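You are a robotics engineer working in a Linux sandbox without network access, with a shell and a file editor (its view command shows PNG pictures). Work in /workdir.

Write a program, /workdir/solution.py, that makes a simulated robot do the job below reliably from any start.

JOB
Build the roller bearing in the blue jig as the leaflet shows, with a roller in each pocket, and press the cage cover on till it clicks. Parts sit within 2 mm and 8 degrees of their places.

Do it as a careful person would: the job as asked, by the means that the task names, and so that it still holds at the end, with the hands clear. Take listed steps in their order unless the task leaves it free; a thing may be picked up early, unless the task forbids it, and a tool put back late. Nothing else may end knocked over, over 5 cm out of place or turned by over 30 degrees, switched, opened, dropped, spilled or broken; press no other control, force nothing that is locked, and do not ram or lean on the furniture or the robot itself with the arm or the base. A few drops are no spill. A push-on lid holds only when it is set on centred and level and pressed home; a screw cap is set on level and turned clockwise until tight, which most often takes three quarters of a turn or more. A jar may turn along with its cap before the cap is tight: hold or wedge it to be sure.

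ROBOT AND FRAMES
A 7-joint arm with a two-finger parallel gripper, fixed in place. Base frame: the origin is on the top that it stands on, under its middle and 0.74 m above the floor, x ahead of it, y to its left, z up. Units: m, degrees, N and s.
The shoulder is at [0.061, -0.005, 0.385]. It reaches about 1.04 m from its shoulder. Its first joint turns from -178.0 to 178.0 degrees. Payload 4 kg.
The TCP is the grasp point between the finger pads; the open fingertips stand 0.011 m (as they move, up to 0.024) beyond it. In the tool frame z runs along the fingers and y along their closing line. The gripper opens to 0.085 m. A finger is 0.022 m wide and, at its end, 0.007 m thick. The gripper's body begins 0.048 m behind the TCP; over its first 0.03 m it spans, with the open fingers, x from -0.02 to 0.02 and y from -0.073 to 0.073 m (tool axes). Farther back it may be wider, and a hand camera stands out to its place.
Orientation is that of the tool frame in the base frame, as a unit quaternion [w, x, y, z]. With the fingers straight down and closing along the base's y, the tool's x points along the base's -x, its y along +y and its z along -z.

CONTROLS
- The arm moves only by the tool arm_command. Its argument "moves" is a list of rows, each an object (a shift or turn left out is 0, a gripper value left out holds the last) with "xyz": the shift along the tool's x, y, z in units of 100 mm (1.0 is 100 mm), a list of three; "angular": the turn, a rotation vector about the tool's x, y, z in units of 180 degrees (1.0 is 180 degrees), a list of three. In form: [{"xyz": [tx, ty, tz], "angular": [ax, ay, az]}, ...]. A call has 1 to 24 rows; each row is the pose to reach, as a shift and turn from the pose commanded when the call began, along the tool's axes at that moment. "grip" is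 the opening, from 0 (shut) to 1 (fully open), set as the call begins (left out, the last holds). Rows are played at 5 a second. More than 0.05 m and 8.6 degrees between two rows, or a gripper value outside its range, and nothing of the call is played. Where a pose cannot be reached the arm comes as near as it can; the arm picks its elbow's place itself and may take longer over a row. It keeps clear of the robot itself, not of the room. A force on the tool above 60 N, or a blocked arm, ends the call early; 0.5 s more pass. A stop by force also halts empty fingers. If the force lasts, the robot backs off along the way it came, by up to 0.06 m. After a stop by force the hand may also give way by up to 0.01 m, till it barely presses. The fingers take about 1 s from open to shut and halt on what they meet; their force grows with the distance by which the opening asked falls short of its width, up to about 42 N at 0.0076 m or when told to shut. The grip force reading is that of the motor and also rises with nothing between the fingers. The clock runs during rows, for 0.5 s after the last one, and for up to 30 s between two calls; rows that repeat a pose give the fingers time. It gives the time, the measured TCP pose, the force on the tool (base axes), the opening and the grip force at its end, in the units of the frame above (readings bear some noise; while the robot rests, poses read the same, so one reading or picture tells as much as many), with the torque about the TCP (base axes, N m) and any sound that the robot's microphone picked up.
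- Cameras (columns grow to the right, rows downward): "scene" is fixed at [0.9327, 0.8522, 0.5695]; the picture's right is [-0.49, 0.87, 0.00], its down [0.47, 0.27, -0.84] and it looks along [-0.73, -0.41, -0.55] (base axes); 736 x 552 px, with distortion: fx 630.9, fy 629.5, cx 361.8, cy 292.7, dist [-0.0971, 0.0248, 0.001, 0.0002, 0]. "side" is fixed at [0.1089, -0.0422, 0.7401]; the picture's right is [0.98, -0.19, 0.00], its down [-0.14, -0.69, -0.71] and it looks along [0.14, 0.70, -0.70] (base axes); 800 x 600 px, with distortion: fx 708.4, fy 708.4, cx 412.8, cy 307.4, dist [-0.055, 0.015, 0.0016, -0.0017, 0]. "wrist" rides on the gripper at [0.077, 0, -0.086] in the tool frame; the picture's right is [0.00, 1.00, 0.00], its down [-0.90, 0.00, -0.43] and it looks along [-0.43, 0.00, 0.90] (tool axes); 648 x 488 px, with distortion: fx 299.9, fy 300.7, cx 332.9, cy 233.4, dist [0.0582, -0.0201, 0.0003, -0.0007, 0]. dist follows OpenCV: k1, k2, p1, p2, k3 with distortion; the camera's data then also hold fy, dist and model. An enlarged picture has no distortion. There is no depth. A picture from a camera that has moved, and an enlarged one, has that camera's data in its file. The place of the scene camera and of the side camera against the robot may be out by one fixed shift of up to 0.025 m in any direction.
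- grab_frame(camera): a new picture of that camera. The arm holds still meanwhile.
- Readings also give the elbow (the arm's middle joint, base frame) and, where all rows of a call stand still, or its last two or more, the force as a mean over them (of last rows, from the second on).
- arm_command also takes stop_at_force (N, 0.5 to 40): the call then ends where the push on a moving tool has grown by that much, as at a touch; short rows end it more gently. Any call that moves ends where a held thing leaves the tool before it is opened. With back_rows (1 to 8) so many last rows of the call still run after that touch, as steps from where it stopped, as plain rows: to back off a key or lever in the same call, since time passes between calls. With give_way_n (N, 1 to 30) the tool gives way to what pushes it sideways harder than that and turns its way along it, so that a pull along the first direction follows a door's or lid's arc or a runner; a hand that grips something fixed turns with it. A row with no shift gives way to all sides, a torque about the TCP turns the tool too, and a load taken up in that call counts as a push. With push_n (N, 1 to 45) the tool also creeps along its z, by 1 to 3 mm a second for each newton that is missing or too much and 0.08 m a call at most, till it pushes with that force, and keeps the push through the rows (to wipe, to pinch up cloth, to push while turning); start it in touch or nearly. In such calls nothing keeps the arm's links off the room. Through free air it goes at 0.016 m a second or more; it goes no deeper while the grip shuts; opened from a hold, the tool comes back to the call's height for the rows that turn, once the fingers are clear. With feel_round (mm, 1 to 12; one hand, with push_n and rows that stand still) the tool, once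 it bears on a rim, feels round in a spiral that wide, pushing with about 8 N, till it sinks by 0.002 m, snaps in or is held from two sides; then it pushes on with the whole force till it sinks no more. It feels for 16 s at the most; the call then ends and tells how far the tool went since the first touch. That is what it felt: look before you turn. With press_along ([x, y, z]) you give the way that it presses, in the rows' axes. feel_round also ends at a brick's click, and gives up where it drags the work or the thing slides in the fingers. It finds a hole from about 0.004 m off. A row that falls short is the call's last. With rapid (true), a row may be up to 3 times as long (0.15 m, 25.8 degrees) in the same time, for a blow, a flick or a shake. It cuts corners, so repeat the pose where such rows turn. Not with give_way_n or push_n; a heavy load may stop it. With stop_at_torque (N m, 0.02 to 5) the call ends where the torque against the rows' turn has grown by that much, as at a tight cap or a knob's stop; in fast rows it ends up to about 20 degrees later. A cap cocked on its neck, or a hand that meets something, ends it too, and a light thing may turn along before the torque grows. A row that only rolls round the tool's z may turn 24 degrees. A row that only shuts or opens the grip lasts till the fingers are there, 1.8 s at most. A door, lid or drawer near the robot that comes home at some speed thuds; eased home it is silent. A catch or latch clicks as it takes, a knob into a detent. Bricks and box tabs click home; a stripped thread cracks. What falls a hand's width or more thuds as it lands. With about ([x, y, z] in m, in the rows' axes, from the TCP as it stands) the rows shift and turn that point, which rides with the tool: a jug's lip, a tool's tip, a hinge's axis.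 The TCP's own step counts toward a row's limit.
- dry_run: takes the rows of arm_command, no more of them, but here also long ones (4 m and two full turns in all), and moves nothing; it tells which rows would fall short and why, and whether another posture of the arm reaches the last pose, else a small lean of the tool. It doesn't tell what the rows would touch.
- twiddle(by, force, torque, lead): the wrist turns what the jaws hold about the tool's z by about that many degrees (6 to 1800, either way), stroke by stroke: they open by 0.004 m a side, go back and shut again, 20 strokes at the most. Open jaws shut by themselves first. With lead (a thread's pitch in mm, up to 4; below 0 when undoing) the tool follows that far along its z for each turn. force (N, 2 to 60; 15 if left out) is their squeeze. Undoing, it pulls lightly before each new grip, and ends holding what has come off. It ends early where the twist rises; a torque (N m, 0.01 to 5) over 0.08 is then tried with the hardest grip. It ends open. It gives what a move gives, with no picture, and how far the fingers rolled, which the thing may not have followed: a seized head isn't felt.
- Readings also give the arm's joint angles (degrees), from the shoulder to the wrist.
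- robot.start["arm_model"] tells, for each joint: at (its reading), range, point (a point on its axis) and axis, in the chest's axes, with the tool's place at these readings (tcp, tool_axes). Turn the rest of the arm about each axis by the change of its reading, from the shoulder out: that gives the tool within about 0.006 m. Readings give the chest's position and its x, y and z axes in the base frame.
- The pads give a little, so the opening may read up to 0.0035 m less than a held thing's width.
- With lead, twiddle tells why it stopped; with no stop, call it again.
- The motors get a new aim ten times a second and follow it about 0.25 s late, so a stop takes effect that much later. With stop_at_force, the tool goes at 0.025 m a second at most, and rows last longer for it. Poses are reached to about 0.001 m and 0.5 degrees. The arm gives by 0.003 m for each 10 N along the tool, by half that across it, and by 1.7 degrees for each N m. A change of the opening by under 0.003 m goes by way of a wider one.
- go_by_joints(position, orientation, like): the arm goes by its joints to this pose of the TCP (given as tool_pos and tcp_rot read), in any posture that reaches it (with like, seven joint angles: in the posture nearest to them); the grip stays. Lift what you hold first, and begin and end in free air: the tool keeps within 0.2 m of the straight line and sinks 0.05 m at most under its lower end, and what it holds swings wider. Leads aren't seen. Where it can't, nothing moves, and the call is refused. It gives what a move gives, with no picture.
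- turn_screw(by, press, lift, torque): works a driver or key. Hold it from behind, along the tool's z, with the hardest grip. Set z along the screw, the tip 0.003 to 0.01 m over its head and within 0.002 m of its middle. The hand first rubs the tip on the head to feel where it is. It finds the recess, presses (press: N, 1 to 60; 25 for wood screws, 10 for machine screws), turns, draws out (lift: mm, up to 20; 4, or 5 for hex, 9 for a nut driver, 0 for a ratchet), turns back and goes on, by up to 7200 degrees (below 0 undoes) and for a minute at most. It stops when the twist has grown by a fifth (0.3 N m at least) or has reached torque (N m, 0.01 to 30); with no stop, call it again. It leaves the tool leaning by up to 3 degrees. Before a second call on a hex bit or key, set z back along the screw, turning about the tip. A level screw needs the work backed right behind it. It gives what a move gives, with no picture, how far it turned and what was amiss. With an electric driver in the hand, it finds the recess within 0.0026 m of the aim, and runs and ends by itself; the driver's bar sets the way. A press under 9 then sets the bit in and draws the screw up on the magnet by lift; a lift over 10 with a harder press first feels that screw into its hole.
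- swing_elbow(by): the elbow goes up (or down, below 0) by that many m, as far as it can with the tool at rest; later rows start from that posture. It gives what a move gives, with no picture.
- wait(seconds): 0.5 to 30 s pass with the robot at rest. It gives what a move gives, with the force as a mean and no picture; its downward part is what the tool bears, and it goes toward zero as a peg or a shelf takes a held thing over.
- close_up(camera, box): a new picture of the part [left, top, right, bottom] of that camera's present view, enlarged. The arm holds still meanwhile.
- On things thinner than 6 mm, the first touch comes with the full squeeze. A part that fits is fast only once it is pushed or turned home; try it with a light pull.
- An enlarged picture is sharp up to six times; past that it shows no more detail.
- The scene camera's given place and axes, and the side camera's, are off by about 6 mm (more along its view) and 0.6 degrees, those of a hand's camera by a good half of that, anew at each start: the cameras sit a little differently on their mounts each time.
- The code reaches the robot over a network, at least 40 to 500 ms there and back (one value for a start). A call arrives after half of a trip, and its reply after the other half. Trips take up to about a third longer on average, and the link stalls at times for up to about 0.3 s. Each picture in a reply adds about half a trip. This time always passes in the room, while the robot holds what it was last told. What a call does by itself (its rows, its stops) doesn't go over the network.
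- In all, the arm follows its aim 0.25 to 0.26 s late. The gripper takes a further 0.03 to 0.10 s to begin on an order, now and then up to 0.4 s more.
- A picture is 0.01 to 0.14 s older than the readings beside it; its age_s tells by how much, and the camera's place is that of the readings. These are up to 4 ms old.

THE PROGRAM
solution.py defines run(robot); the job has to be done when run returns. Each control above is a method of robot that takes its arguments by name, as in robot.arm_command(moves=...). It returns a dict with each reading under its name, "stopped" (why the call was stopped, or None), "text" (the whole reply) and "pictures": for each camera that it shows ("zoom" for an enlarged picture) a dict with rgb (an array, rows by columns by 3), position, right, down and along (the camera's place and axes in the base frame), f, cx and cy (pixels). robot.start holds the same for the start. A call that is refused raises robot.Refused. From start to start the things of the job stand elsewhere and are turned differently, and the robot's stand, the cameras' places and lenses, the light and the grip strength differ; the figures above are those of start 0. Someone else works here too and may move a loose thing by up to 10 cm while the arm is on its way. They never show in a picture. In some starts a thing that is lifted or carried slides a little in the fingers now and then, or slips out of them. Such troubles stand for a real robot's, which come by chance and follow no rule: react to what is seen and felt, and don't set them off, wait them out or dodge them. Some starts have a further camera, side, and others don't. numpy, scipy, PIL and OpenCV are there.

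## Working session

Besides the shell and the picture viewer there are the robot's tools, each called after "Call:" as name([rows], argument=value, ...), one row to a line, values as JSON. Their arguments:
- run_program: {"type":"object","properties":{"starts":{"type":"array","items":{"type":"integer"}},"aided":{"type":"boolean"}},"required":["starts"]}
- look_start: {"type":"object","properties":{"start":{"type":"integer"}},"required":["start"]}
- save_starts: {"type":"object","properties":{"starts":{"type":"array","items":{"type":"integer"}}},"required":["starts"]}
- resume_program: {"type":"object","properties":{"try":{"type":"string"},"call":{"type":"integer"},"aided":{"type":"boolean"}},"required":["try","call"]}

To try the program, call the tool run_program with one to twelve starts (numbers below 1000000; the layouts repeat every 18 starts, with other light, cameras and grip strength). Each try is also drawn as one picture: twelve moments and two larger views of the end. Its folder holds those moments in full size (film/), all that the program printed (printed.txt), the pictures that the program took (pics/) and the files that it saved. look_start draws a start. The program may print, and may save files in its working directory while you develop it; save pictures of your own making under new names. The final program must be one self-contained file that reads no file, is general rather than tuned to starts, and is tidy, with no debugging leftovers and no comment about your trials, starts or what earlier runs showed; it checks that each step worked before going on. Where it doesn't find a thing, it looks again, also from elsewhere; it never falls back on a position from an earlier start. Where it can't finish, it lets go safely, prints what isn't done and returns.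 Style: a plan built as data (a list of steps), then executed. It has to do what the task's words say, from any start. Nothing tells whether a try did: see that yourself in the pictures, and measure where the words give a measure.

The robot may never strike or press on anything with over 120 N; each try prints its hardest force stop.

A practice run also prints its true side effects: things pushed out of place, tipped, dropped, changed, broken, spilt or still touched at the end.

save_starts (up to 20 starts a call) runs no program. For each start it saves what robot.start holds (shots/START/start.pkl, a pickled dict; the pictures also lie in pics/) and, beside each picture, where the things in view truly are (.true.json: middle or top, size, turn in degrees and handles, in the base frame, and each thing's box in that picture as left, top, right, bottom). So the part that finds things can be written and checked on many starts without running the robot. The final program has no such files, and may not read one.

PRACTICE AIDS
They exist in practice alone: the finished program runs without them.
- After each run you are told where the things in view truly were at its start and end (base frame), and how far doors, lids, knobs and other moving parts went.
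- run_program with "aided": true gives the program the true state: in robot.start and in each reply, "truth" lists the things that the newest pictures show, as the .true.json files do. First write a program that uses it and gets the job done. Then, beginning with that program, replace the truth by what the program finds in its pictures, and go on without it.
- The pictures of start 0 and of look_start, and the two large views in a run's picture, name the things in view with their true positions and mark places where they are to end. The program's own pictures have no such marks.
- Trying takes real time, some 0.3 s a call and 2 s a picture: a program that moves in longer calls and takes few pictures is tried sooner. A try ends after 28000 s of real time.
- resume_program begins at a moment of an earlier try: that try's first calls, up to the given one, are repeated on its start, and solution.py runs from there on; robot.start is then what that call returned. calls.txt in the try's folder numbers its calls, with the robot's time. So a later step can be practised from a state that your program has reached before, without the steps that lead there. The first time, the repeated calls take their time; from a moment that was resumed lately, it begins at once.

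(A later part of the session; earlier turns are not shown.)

```bash
cd /workdir; cat dev/c_jig.py dev/d_bench.py
```

```text
# ---------------------------------------------------------------- the jig

JIG_MARKS = np.array([[0, 0, 24.8], [64, 44, 10.6], [-64, 44, 10.6], [-64, -44, 10.6], [64, -44, 10.6]]) * MM
MARK_RADII = np.array([12.8, 5.7, 5.7, 5.7, 5.7]) * MM


def blueness(rgb):
    return (rgb[..., 2] - rgb[..., 0]) / (rgb[..., 2] + rgb[..., 0] + 30)


def blue_plates(view):
    """Blue patches about as large as the jig, each with how far its size is off."""
    step = 2 * MM
    grid = level_grid(10 * MM * Z, 0.95, step)
    colours, seen = view.sample(grid)
    blue = blueness(colours)
    plates = []
    for level in (0.2, 0.28, 0.36):
        mask = seen & (blue > np.median(blue[seen]) + level)
        mask = cv2.morphologyEx(mask.astype(np.uint8), cv2.MORPH_OPEN, np.ones((3, 3), np.uint8))
        for outline in cv2.findContours(mask, cv2.RETR_EXTERNAL, cv2.CHAIN_APPROX_SIMPLE)[0]:
            (column, row), sides, angle = cv2.minAreaRect(outline)
            if min(sides) * step < 0.06:
                continue
            misfit = np.abs(np.log(np.sort(sides)[::-1] * step / JIG.sides)).sum()
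            misfit += 1 - cv2.contourArea(outline) / np.prod(sides)
            centre = at_height(grid[0, 0] + step * (column * X + row * Y), 0.0)
            plates.append((misfit, standing(JIG, centre, (angle + 90 * (sides[0] < sides[1])) * DEG)))
    return sorted((plate for plate in plates if plate[0] < 0.9), key=lambda plate: plate[0])


def find_mark(view, point, radius):
    """The pixel at the middle of a bolt head or the peg: a patch near the point that is not blue."""
    step = 0.2 * MM
    grid = level_grid(point, radius + 14 * MM, step)
    colours, seen = view.sample(grid)
    blue = blueness(cv2.GaussianBlur(colours, (0, 0), 1.0))
    plate = np.percentile(blue, 75)
    solid = cv2.morphologyEx((blue < 0.5 * plate).astype(np.uint8), cv2.MORPH_OPEN,
                             cv2.getStructuringElement(cv2.MORPH_ELLIPSE, (21, 21)))
    count, labels = cv2.connectedComponents(solid)
    found = []
    for label in range(1, count):
        patch = labels == label
        middle = grid[patch].mean(0)
        size = np.sqrt(patch.sum() / np.pi) * step
        whole = seen[patch].all() and patch[1:-1, 1:-1].sum() == patch.sum()
        if whole and abs(size / radius - 1) < 0.2 and apart(grid[patch], middle).max() < 1.3 * size:
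            found.append(middle)
    return view.project(min(found, key=lambda middle: apart(middle, point))) if found else None


def calibrate(camera, views, jig):
    """Corrects the camera's mount and the views by the jig's five marks; returns the jig."""
    sightings = []
    for view in views:
        peg = find_mark(view, jig.place(JIG_MARKS[0]), MARK_RADII[0])
        shift = 0 if peg is None else view.on_plane(peg, JIG_MARKS[0, 2]) - jig.place(JIG_MARKS[0])
        for mark, radius in zip(JIG_MARKS, MARK_RADII):
            pixel = find_mark(view, jig.place(mark) + shift, radius)
            if pixel is not None:
                sightings.append((view, mark, (pixel - view.centre) / view.focal))
    if len(sightings) < 2 * len(views):
        raise Trouble("the jig's peg and bolts were not seen")

    def moved(change):
        return replace(jig, centre=jig.centre + at_height(change[6:8], 0.0), axes=turn(change[8] * Z) @ jig.axes)

    def errors(change):
        misses = []
        for view, mark, flat in sightings:
            local = ((moved(change).place(mark) - view.position) @ view.axes - change[:3]) @ turn(change[3:6])
            misses.append((local[:2] - flat * local[2]) / (0.15 * MM))
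        return np.concatenate([*misses, change[:3] / (4 * MM), change[3:6] / (0.5 * DEG)])

    fit = least_squares(errors, np.zeros(9), loss="soft_l1", x_scale=MM)
    fit = least_squares(errors, fit.x, loss="cauchy", f_scale=1.5, x_scale=MM)
    debug("calib", len(sightings), fit.x[:3] / MM, fit.x[3:6] / DEG, np.median(np.abs(fit.fun)) * 0.15, moved(fit.x).centre / MM, bearing_of(moved(fit.x).axes[:, 0]) / DEG)
    if np.median(np.abs(fit.fun)) > 2.5:
        raise Trouble("the views of the jig do not agree")
    camera.offset = camera.offset + camera.mount @ fit.x[:3]
    camera.mount = camera.mount @ turn(fit.x[3:6])
    return moved(fit.x)


# ---------------------------------------------------------------- what is where on the bench

WORK_RADIUS = 0.58
# How each kind is looked for: the map, the height at which it is read, and the score of a clear sighting.
SEARCHES = ((OUTER_RING, face_map, 28 * MM, 0.35), (CAGE, face_map, 10 * MM, 0.36),
            (INNER_RING, face_map, 33 * MM, 0.32), (COVER, face_map, 6 * MM, 0.26),
            (ROLLER, face_map, 20 * MM, 0.48), (ROLLER, steel_map, 12 * MM, 0.55),
            (INNER_RING, steel_map, 28 * MM, 0.6))


def tall_points(views):
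    """Points on whatever stands higher than the parts, such as the leaflet."""
    sift, matcher = cv2.SIFT_create(contrastThreshold=0.015), cv2.BFMatcher()
    features = []
    for view in views:
        grey = cv2.cvtColor(view.rgb.astype(np.uint8), cv2.COLOR_RGB2GRAY)
        keys, codes = sift.detectAndCompute(grey, (view.valid > 0.99).astype(np.uint8))
        if len(keys) > 2:
            features.append((view.position, view.rays(np.array([key.pt for key in keys])), codes))
    points = [np.empty((0, 3))]
    for (eye, rays, codes), (other_eye, other_rays, other_codes) in combinations(features, 2):
        base = other_eye - eye
        pairs = np.array([(best.queryIdx, best.trainIdx) for best, second in matcher.knnMatch(codes, other_codes, 2)
                          if best.distance < 0.85 * second.distance], int).reshape(-1, 2)
        a, b = rays[pairs[:, 0]], other_rays[pairs[:, 1]]
        across = np.cross(a, b)
        depth = np.sum(np.cross(base, b) * across, 1) / np.maximum(norm(across) ** 2, 1e-9)
        good = (np.abs(unit(across) @ base) < 1.5 * MM) & (norm(across) > 0.12) & (depth > 0.1) & (depth < 0.9)
        points.append((eye + depth[:, None] * a)[good])
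    points = np.vstack(points)
    points = points[(points[:, 2] > 60 * MM) & (points[:, 2] < 0.3)]
    points = np.unique(np.round(points / (6 * MM)), axis=0) * 6 * MM
    return points[cKDTree(points).query_ball_point(points, 35 * MM, return_length=True) > 3]


def find_slab(views, kind, centre, half, step=2 * MM):
    """The best match for a pale rectangular thing that lies on the bench."""
    grid = level_grid(at_height(centre, kind.height), half + kind.radius, step).astype(np.float32)
    field, count = 0, 0.5
    for view in views:
        colours, seen = view.sample(grid)
        field, count = field + edge_field(colours, kind) * seen, count + seen
    field = field / count
    near = apart(grid, centre) <= half
    offsets, normals, _ = face_edges(kind)
    found = []
    for yaw in np.arange(0, 180, 2.5) * DEG:
        score = correlate(field, offsets @ turn(-yaw * Z), (normals @ turn(-yaw * Z)).T, step) * near
        foot = at_height(grid.reshape(-1, 3)[score.argmax()], 0.0).astype(float)
        found.append(replace(standing(kind, foot, yaw), match=score.max()))
    best = max(found, key=lambda slab: slab.match)
    return replace(refine(views, best, (2, 2, 0, 0, 0, 2), windows=(4, 3, 2)), match=best.match)


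def surface(thing):
    """Points all over a thing."""
    kind = thing.kind
    heights = np.arange(kind.height, 0, -4 * MM)[:, None, None] * Z
    if kind.sides:
        x, y = (np.linspace(-side / 2, side / 2, int(side / (3 * MM)) + 2) for side in kind.sides)
        top = x[:, None, None] * X + y[None, :, None] * Y
        rim = np.vstack([top[0], top[-1], top[:, 0], top[:, -1]])
        top = top[::2, ::2]
    else:
        rim = kind.radius * spokes(int(kind.radius / (0.5 * MM)) + 6)
        top = np.arange(0, 1, 5 * MM / kind.radius)[:, None, None] * rim[::2]
    return thing.place(np.vstack([(rim + heights).reshape(-1, 3), top.reshape(-1, 3) + kind.height * Z]))


class Bench:
    """The jig, the wooden stands, the parts sighted round them and the parts fitted so far."""

    def __init__(self, jig):
        self.jig = jig
        self.centre = jig.foot
        self.yaw = bearing_of(jig.axes[:, 0])
        self.fittings = [standing(NEST, self.centre)]
        self.fittings += [standing(BOLT, at_height(jig.place(mark), 0.0)) for mark in JIG_MARKS[1:]]
        self.stands, self.sighted, self.fitted = [], [], []
        self.tall = np.empty((0, 3))
        self.ground = []

    def survey(self, views):
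        """Renews all sightings; a sighting's match is above 1 where it is clear."""
        self.tall = np.vstack([self.tall, tall_points(views)])
        board = find_slab(views, BOARD, self.centre, WORK_RADIUS)
        self.stands = [board] if board.match > 0.35 else []
        covers = peaks(views, face_map, COVER, at_height(self.centre, RIBS.height + COVER.height), WORK_RADIUS)
        blocks = [find_slab(views, BLOCK, point, 15 * MM) for _, point in covers[:5]]
        block = max(blocks, key=lambda slab: slab.match, default=None)
        debug("board", board.centre / MM, bearing_of(board.axes[:, 0]) / DEG, board.match, [(round(b.match, 2), b.centre[:2] / MM, round(bearing_of(b.axes[:, 0]) / DEG)) for b in blocks[:2]], len(self.tall))
        if block and block.match > 0.22:
            self.stands += [block, standing(RIBS, block.foot, bearing_of(block.axes[:, 0]))]
        sightings = []
        for (kind, scorer, height, clear), support in product(SEARCHES, [None, self.jig, *self.stands]):
            middle, half, level = ((support.centre, support.kind.radius + kind.radius, support.kind.height)
                                   if support else (self.centre, WORK_RADIUS, 0.0))
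            for score, point in peaks(views, scorer, kind, at_height(middle, level + height), half)[:25]:
                if score > 0.55 * clear and (support is None or support.beside(point) < 3 * MM):
                    sightings.append(replace(standing(kind, at_height(point, level)), match=score / clear))
        self.sighted = []
        for part in sorted(sightings, key=lambda part: -part.match):
            if self.is_new(part):
                self.sighted.append(part)
        self.ground += [part.centre for part in self.sighted if part.match > 1.2] + [s.centre for s in self.stands]

    def is_new(self, part):
        """Whether a sighting is not explained by something already known."""
        known = self.fittings + [p for p in self.sighted if p.match > 1 or p.kind is part.kind]
        return (all(thing.beside(part.centre) > 0.7 * part.kind.radius for thing in known)
                and np.all(apart(self.tall, part.centre) > 35 * MM))

    def levels(self, point, reach):
        """The heights on which a thing within reach of the point could stand."""
        return sorted({0.0} | {s.kind.height for s in [self.jig, *self.stands] if s.beside(point) < reach})

    def obstacles(self, point, radius, without=None):
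        """Points on the low things round the point, thinned out with the distance."""
        things = [self.jig, *self.fittings, *self.stands, *self.fitted]
        things += [part for part in self.sighted if part.match > 1 and part is not without]
        points = np.vstack([surface(thing) for thing in things])
        distance = apart(points, point)
        return points[(distance < radius + 25 * MM) | ((distance < 0.22) & (np.arange(len(points)) % 4 == 0))]

    def room(self, obstacles, position, axes, openings):
        """How far the hand at this pose stays off the obstacles; zero if it is near the bench or anything tall."""
        def distance(points, boxes):
            local = (points - position) @ axes
            outside = np.maximum(boxes[:, :1] - local, local - boxes[:, 1:])
            return norm(np.maximum(outside, 0)).min(initial=1.0)

        boxes = np.vstack([hand_boxes(openings[0])[:2], hand_boxes(openings[1])])
        lowest = position[2] + (boxes[6:] * axes[2]).min(1).sum(1).min()
        if lowest < 8 * MM or distance(self.tall, boxes) < 25 * MM:
            return 0.0
        return distance(obstacles, boxes)

    def clearings(self):
        """Spots on the bench between the jig and the things seen on it, each with the room round it."""
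        ends = np.array([self.centre, *self.ground]) * [1, 1, 0]
        spots = np.vstack([np.linspace(a, b, 7) for a, b in combinations(ends, 2)])
        spots = np.unique(np.round(spots / (15 * MM)), axis=0) * 15 * MM
        things = [self.jig, *self.stands, *(part for part in self.sighted if part.match > 0.8)]
        return spots, np.min([thing.beside(spots) for thing in things], 0)


# ---------------------------------------------------------------- grips

TILT_RANGE = (-46 * DEG, 57 * DEG)


@dataclass
class Grip:
    """A way to take a part, with the fingers closing level."""
    cost: float
    width: float
    yaw: float
    tilt: float
    low: float     # height of the fingers' lowest corner over the part's middle
    ahead: float   # how far that corner lies beyond the part's middle, the way the fingers point

    def pose(self, part):
        axes = tool_axes(self.yaw, self.tilt)
        way = 1 if self.tilt >= 0 else -1
        corner = part.centre + self.low * Z + way * self.ahead * heading(self.yaw)
        return corner - axes @ [-way * FINGER_HALF_WIDTH, 0, fingertip(self.width)], axes

    @property
    def opening(self):
        return min(self.width + 9 * MM, FULL_OPENING)


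def pad_middle(tilt, height):
    """How far beyond its lowest corner the middle of a tilted pad lies, at this height over that corner."""
    slope = max(np.tan(abs(tilt)), 1e-6)
    return (min(height / slope, 2 * FINGER_HALF_WIDTH / np.cos(tilt) - height * slope) - height * slope) / 2


def grips(part):
    """All ways to take the part; those that need no second grip cost least."""
    kind, width = part.kind, 2 * part.kind.radius
    tilts = np.arange(-45, 56, 5) * DEG
    offsets = np.array([0, -2.5, 2.5, -5, 5, -7, 7] if kind is ROLLER else [0]) * MM
    if part.lying:
        along = bearing_of(part.axis)
        low = -6.2 * MM
        for yaw, tilt in product((along, along + np.pi), np.array([46, 50, 55, -35, -40, -44]) * DEG):
            # Tilted so far, and held so near one end, it can be swung upright and set down.
            ahead = kind.height / 2 - MM - 2 * FINGER_HALF_WIDTH * np.cos(tilt)
            yield Grip(abs(wrap(tilt - 50 * DEG, 90 * DEG)), width, yaw, tilt, low, min(ahead, 0))
        for quarter, tilt, offset in product(range(4), tilts, offsets):
            yield Grip(6 + abs(tilt) + abs(offset) / (5 * MM), kind.height if quarter % 2 else width,
                       along + quarter * 90 * DEG, tilt, low, offset - pad_middle(tilt, -low))
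        return
    yaws = np.arange(0, 2 * np.pi, POCKET_ANGLE if kind is CAGE else 7.5 * DEG) + bearing_of(part.axes[:, 0])
    for yaw, tilt, offset in product(yaws, tilts, offsets):
        bite = min(kind.bite + 16 * MM * abs(np.sin(tilt)), kind.height - MM)
        cost = 3 * (tilt != 0) + 3 * abs(tilt) + abs(offset) / (5 * MM)
        for extra, depth in ((0, bite), (3, 0.55 * bite))[:2 if kind is ROLLER else 1]:
            yield Grip(cost + extra, width, yaw, tilt, kind.height / 2 - depth, offset - pad_middle(tilt, 0.7 * depth))
```

```bash
cd /workdir; cat dev/z_dev.py dev/e3.py dev/off.py dev/t_surv.py.txt
```

```text
# ---- development only
import pickle, traceback
np.set_printoptions(suppress=True, linewidth=200, precision=2)
_LOG = []
_VIEWS = []
_N = [0, 0]
def debug(*a):
    _LOG.append(f"[{_N[0]}|v{len(_VIEWS)}] " + " ".join(f"{x:.2f}" if isinstance(x, (float, np.floating)) else str(x) for x in a))
def tag(**k):
    _VIEWS[-1].update(k)
class Rec:
    def __init__(s, robot):
        s.r = robot; s.start = robot.start; s.Refused = robot.Refused; s.log = [('start', {}, s.strip(robot.start))]
    def strip(s, r):
        d = dict(r); d['pictures'] = {c: {k: v for k, v in p.items() if k != 'rgb'} for c, p in (r.get('pictures') or {}).items()}; return d
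    def __getattr__(s, n):
        f = getattr(s.r, n)
        def g(**k):
            r = f(**k); s.log.append((n, k, s.strip(r))); _N[0] += 1
            for c, p in s.log[-1][2]['pictures'].items():
                _VIEWS.append(dict(picture=p, call=_N[0], truth=r.get('truth'), camera=k.get('camera')))
            if n == 'arm_command':
                extra = r['text'].split('chest axes')[1].split('\n')[1:]
                extra += [l for l in r['text'].split('chest axes')[0].split('\n') if l.split(':')[0] not in ('time_s','tool_pos','tcp_rot','force','wrist_torque','grip_width','grip_force','joint angles','elbow',"joints allow a turn about the tool's z of",'chest position','')]
                extra = [e[:40] if 'as much as was asked' in e else e for e in extra]
                if extra: debug('  reply:', extra, r['tool_pos'], r['force'])
            return r
        return g
_placed = HandCamera.placed
def _placed2(self, picture):
    v = _placed(self, picture)
    if picture is not self.lens:
        _VIEWS[-1].update(tp=self.arm.position, tR=self.arm.axes, opening=self.arm.opening, offset=self.offset, mount=self.mount)
    return v
HandCamera.placed = _placed2
_run = run
def run(robot):
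    robot = Rec(robot)
    try:
        _run(robot)
    except Exception:
        debug(traceback.format_exc()); print(traceback.format_exc()[-600:])
    finally:
        pickle.dump(robot.log, open('log.pkl', 'wb')); pickle.dump(_VIEWS, open('views.pkl', 'wb'))
        open('debug.txt', 'w').write('\n'.join(_LOG) + '\n')
def overview(arm, camera, point, height=0.32):
    axes = tool_axes(arm.azimuth(point), 12 * DEG)
    p, axes = arm.leaned(point, axes, height)
    arm.move(arm.leaned(at_height(p, height), axes))
    return camera.whole()
def run(robot):
    arm = Arm(robot); cam = HandCamera(arm)
    c = sorted([p for pic in robot.start['pictures'].values() for p in blue_plates(View(pic))], key=lambda p: p[0])
    debug([(round(m,2), s.centre) for m, s in c[:8]])
    arm.move((at_height(arm.aim, 0.34), arm.aim_axes))
    v = overview(arm, cam, c[0][1].centre); tag(kind='first')
    c = blue_plates(v); debug([(round(m,2), s.centre, s.yaw/DEG) for m, s in c[:8]])
    jig = c[0][1]; views = []
    a = arm.azimuth(jig.centre)
    for roll, ahead, tilt in ((0, .2, 0), (90, .13, 0), (90, .045, 0), (30, .085, -15), (-30, .1, 22), (-90, .045, 0), (-90, .13, 0)):
        arm.move(arm.leaned(at_height(jig.centre, 0.02), tool_axes(a + roll * DEG, tilt * DEG), ahead))
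        views.append(cam.close_up(at_height(jig.centre, 0.01), 0.095)); tag(kind='calib', jig=(jig.centre, jig.yaw))
    jig = calibrate(cam, views, jig)
    arm.move(arm.leaned(at_height(arm.aim, 0.32), tool_axes(a)))
    truth = {}
    def note(r):
        for t in r: truth[(t['name'], tuple(t['centre']))] = t
    note(robot.start['truth'])
    for k in range(7):
        p = jig.centre + (0.27 * heading(a + (k - 1) * 60 * DEG) if k else 0)
        if apart(p, arm.shoulder) < 0.25: p = at_height(arm.shoulder, 0) + 0.25 * heading(arm.azimuth(p))
        overview(arm, cam, p); tag(kind='survey', jig=(jig.centre, jig.yaw)); note(_VIEWS[-1]['truth'])
    arm.move(arm.leaned(at_height(jig.centre, 0.32), tool_axes(a)))
    T = [t for t in truth.values() if t['name'] in ('steel roller', 'outer ring', 'inner ring', 'brass cage', 'bronze cage cover')]
    T.sort(key=lambda t: np.hypot(*t['centre'][:2]))
    for t in T:
        p = np.array(t['centre'])
        try:
            q, axes = arm.leaned(p, tool_axes(arm.azimuth(p)), 0.1)
            side = axes[:, 1] * np.sign(axes[:, 1] @ (jig.centre - p))
            for s in (0.06, 0):
                arm.travel(*arm.leaned(q + s * side, axes), 0.1)
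                cam.close_up(p, t['size'][0] / 2 + 0.025); tag(kind='close', thing=t)
        except Trouble as e:
            debug(t, e, arm.reply['joint angles'])
import sys,pickle,glob,os
import numpy as np, cv2
src=''.join(open(f).read() for f in sorted(glob.glob('/workdir/dev/[a-y]_*.py')))
open('/tmp/sol_off.py','w').write(src+'\nVERB=[True]\ndef debug(*a):\n    if VERB[0]: print(*a)\ndef tag(**k): pass\n')
sys.path.insert(0,'/tmp'); sys.dont_write_bytecode=True
from sol_off import *
import sol_off
np.set_printoptions(suppress=True,linewidth=200,precision=2)
def load(run):
    run='/workdir/runs/'+run
    V=pickle.load(open(run+'/views.pkl','rb'))
    F=sorted([f for f in glob.glob(run+'/pics/*.png') if '/000_' not in f],key=lambda f:int(f.split('/')[-1].split('_')[0]))
    F=F[len(F)-len(V):]
    for i,(v,f) in enumerate(zip(V,F)): v['file']=f; v['n']=i+1; v['run']=run.split('/')[-1]
    return V
class FA: pass
def fcam(d,ref=None):
    ref=ref or d
    c=HandCamera.__new__(HandCamera); a=FA(); a.position=d['tp']; a.axes=d['tR']; a.opening=d['opening']; c.arm=a; c.offset=ref['offset']; c.mount=ref['mount']; return c
def mk(d,ref=None):
    p=dict(d['picture']); p['rgb']=cv2.imread(d['file'])[:,:,::-1].copy()
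    if 'tp' not in d: return View(p)
    return fcam(d,ref).placed(p)
def mont(ims,cols,out='/tmp/a.png',w=None):
    ims=[np.clip(i,0,255).astype(np.uint8) for i in ims]
    ims=[np.dstack([i]*3) if i.ndim==2 else i for i in ims]
    h0,w0=ims[0].shape[:2]; w=w or w0
    ims=[cv2.resize(i,(w,h0*w//w0),interpolation=cv2.INTER_AREA) for i in ims]
    while len(ims)%cols: ims.append(ims[0]*0)
    cv2.imwrite(out,np.vstack([np.hstack(ims[i:i+cols]) for i in range(0,len(ims),cols)])[:,:,::-1])
def label(im,t,s=0.6):
    im=np.ascontiguousarray(np.clip(im,0,255).astype(np.uint8)); cv2.putText(im,t,(3,int(28*s)),0,s,(255,255,0),1 if s<0.9 else 2); return im
import sys,time; sys.path.insert(0,'dev')
from off import *
NM={'outer ring':OUTER_RING,'brass cage':CAGE,'steel roller':ROLLER,'inner ring':INNER_RING,'bronze cage cover':COVER}
ims=[]
for r in sys.argv[1:]:
    L=load(r.split('/')[-1]); D=[d for d in L if d.get('kind')=='survey'][:8]; V=[mk(d) for d in D]; c,y=D[0]['jig']
    lay=int(r.split('start')[1])%18
    T=list({(t['name'],tuple(t['centre'])):t for f in glob.glob(f'shots/{lay}/pics/*.true.json') for t in __import__('json').load(open(f))['things'] if t['name'] in NM}.values())
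    t0=time.time(); B=Bench(standing(JIG,c,y)); sol_off.VERB[0]=len(sys.argv)<4; B.survey(V)
    ok=lambda p,t: NM[t['name']] is p.kind and apart(p.centre,np.array(t['centre']))<.009
    print(r[5:],round(time.time()-t0),[round(float(s.match),2) for s in B.stands[:2]],{k.name:[round(float(max([p.match for p in B.sighted if ok(p,t)],default=0)),1) for t in T if NM[t['name']] is k] for k in NM.values()})
    bad=[p for p in B.sighted if not any(ok(p,t) for t in T)]
    print('     false',len(bad),[(p.kind.name,round(float(p.match),2),(p.foot-c).round(2).tolist()) for p in bad if p.match>0.9])
    g=level_grid(c,.6,.0025); S=[v.sample(g) for v in V]; im=sum(a*b[...,None] for a,b in S)/(sum(b for a,b in S)[...,None]+1e-3); im=np.ascontiguousarray(im.astype(np.uint8))
    px=lambda p: tuple(int(x) for x in (p-g[0,0])[:2]/.0025)
    for p in B.tall: cv2.circle(im,px(p),1,(255,0,int(p[2]*900)),-1)
    for p in B.sighted: cv2.circle(im,px(p.centre),int(p.kind.radius/.0025)+2,(0,255,0) if p.match>1 else (255,255,0),1)
    for s in B.stands:
        for p in edges_of(s,V[0])[0]: cv2.circle(im,px(p),0,(0,255,255),-1)
    ims.append(label(im[::-1],r[5:]))
mont(ims,4)
```

View /workdir/start0/pics/000_scene.png

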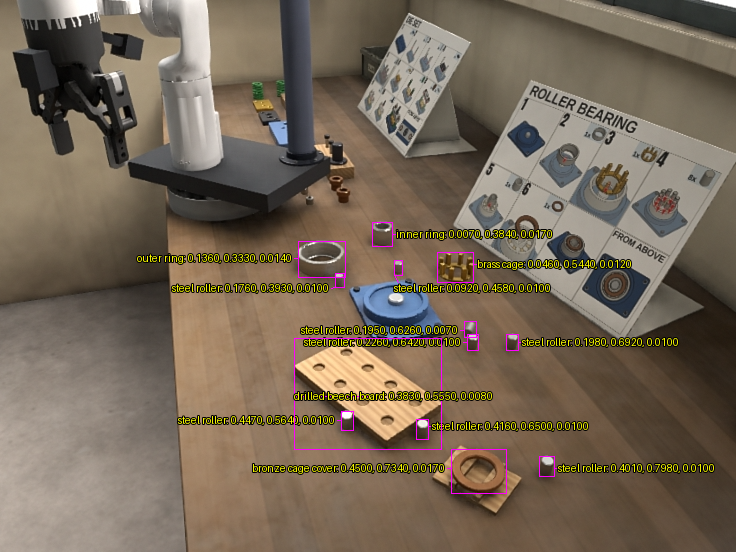

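```bash
cd /workdir; python3 dev/t_surv.py.txt runs/006* 2>&1 | cut -c1-420; cat runs/006_start5/debug.txt | head -20
```

```text
006_start0 9 [0.73, 0.59] {'outer ring': [1.9], 'cage': [1.6], 'roller': [1.4, 1.5, 1.5, 1.5, 1.3, 1.5, 1.2, 1.3], 'inner ring': [1.9], 'cage cover': [2.0]}
     false 35 [('roller', 1.14, [-0.31, -0.27, 0.0])]
006_start1 8 [0.71, 0.57] {'outer ring': [2.1], 'cage': [1.5], 'roller': [1.4, 1.2, 1.3, 1.3, 1.5, 1.5, 1.1, 1.4], 'inner ring': [1.4], 'cage cover': [1.9]}
     false 17 [('roller', 1.01, [-0.41, 0.02, 0.0])]
006_start12 8 [0.73, 0.6] {'outer ring': [2.1], 'cage': [1.6], 'roller': [1.4, 1.4, 1.4, 0.9, 0.9, 1.3, 1.2, 1.3], 'inner ring': [1.8], 'cage cover': [1.9]}
     false 25 [('roller', 0.91, [-0.34, -0.07, 0.0])]
006_start13 8 [0.67, 0.48] {'outer ring': [1.5], 'cage': [1.4], 'roller': [1.3, 1.2, 1.3, 1.3, 1.3, 1.1, 1.3, 1.3], 'inner ring': [1.5], 'cage cover': [0.9]}
     false 31 [('roller', 1.05, [-0.41, 0.02, 0.0])]
006_start15 8 [0.67, 0.5] {'outer ring': [2.0], 'cage': [1.6], 'roller': [1.4, 1.3, 1.3, 1.0, 1.3, 1.4, 1.5, 1.4], 'inner ring': [1.7], 'cage cover': [1.1]}
     false 25 [('roller', 1.16, [-0.41, 0.03, 0.0])]
006_start17 8 [0.69, 0.62] {'outer ring': [1.9], 'cage': [1.7], 'roller': [1.3, 1.0, 1.4, 1.3, 1.4, 1.5, 1.4, 1.4], 'inner ring': [1.6], 'cage cover': [2.0]}
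     false 19 [('roller', 1.18, [-0.41, 0.03, 0.0])]
006_start3 8 [0.66, 0.52] {'outer ring': [1.9], 'cage': [0.0], 'roller': [1.2, 1.3, 1.3, 1.4, 1.3, 1.3, 1.0, 1.3], 'inner ring': [1.9], 'cage cover': [2.1]}
     false 28 [('cage cover', 1.67, [-0.04, -0.13, 0.0]), ('roller', 0.96, [-0.41, 0.02, 0.0])]
006_start5 8 [0.73, 0.61] {'outer ring': [2.0], 'cage': [1.9], 'roller': [1.5, 1.4, 1.5, 1.4, 1.5, 1.0, 1.1, 1.4], 'inner ring': [1.7], 'cage cover': [2.0]}
     false 40 [('roller', 1.15, [-0.41, 0.03, 0.0])]
006_start8 8 [0.73, 0.55] {'outer ring': [1.9], 'cage': [1.8], 'roller': [1.5, 1.4, 1.0, 1.4, 1.4, 1.5, 1.4, 1.6], 'inner ring': [2.1], 'cage cover': [1.3]}
     false 25 [('roller', 1.09, [-0.41, 0.03, 0.0]), ('roller', 1.07, [-0.47, 0.03, 0.0])]
006_start9 8 [0.48, 0.38] {'outer ring': [1.7], 'cage': [1.7], 'roller': [0.9, 1.0, 1.0, 1.1, 1.1, 0.9, 1.0, 1.1], 'inner ring': [1.2], 'cage cover': [1.4]}
     false 32 [('roller', 0.96, [-0.4, 0.03, 0.0])]
[0|v0] [(np.float64(0.23), array([0.48, 0.24, 0.  ])), (np.float64(0.25), array([0.48, 0.23, 0.  ])), (np.float64(0.59), array([0.76, 0.51, 0.  ])), (np.float64(0.68), array([0.49, 0.22, 0.  ])), (np.float64(0.68), array([0.49, 0.76, 0.  ])), (np.float64(0.73), array([0.45, 0.24, 0.  ])), (np.float64(0.79), array([0.49, 0.22, 0.  ])), (np.float64(0.8), array([0.49, 0.76, 0.  ]))]
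[3|v1] [(np.float64(0.05), array([0.5 , 0.22, 0.  ]), 180.0), (np.float64(0.07), array([0.5 , 0.22, 0.  ]), 180.0), (np.float64(0.14), array([0.5 , 0.22, 0.  ]), 180.0)]
[17|v8] calib 29 [ 0.3  -0.62 -0.49] [-0.01  0.05  0.47] 0.11 [499.94 216.95   0.  ] 179.64
```

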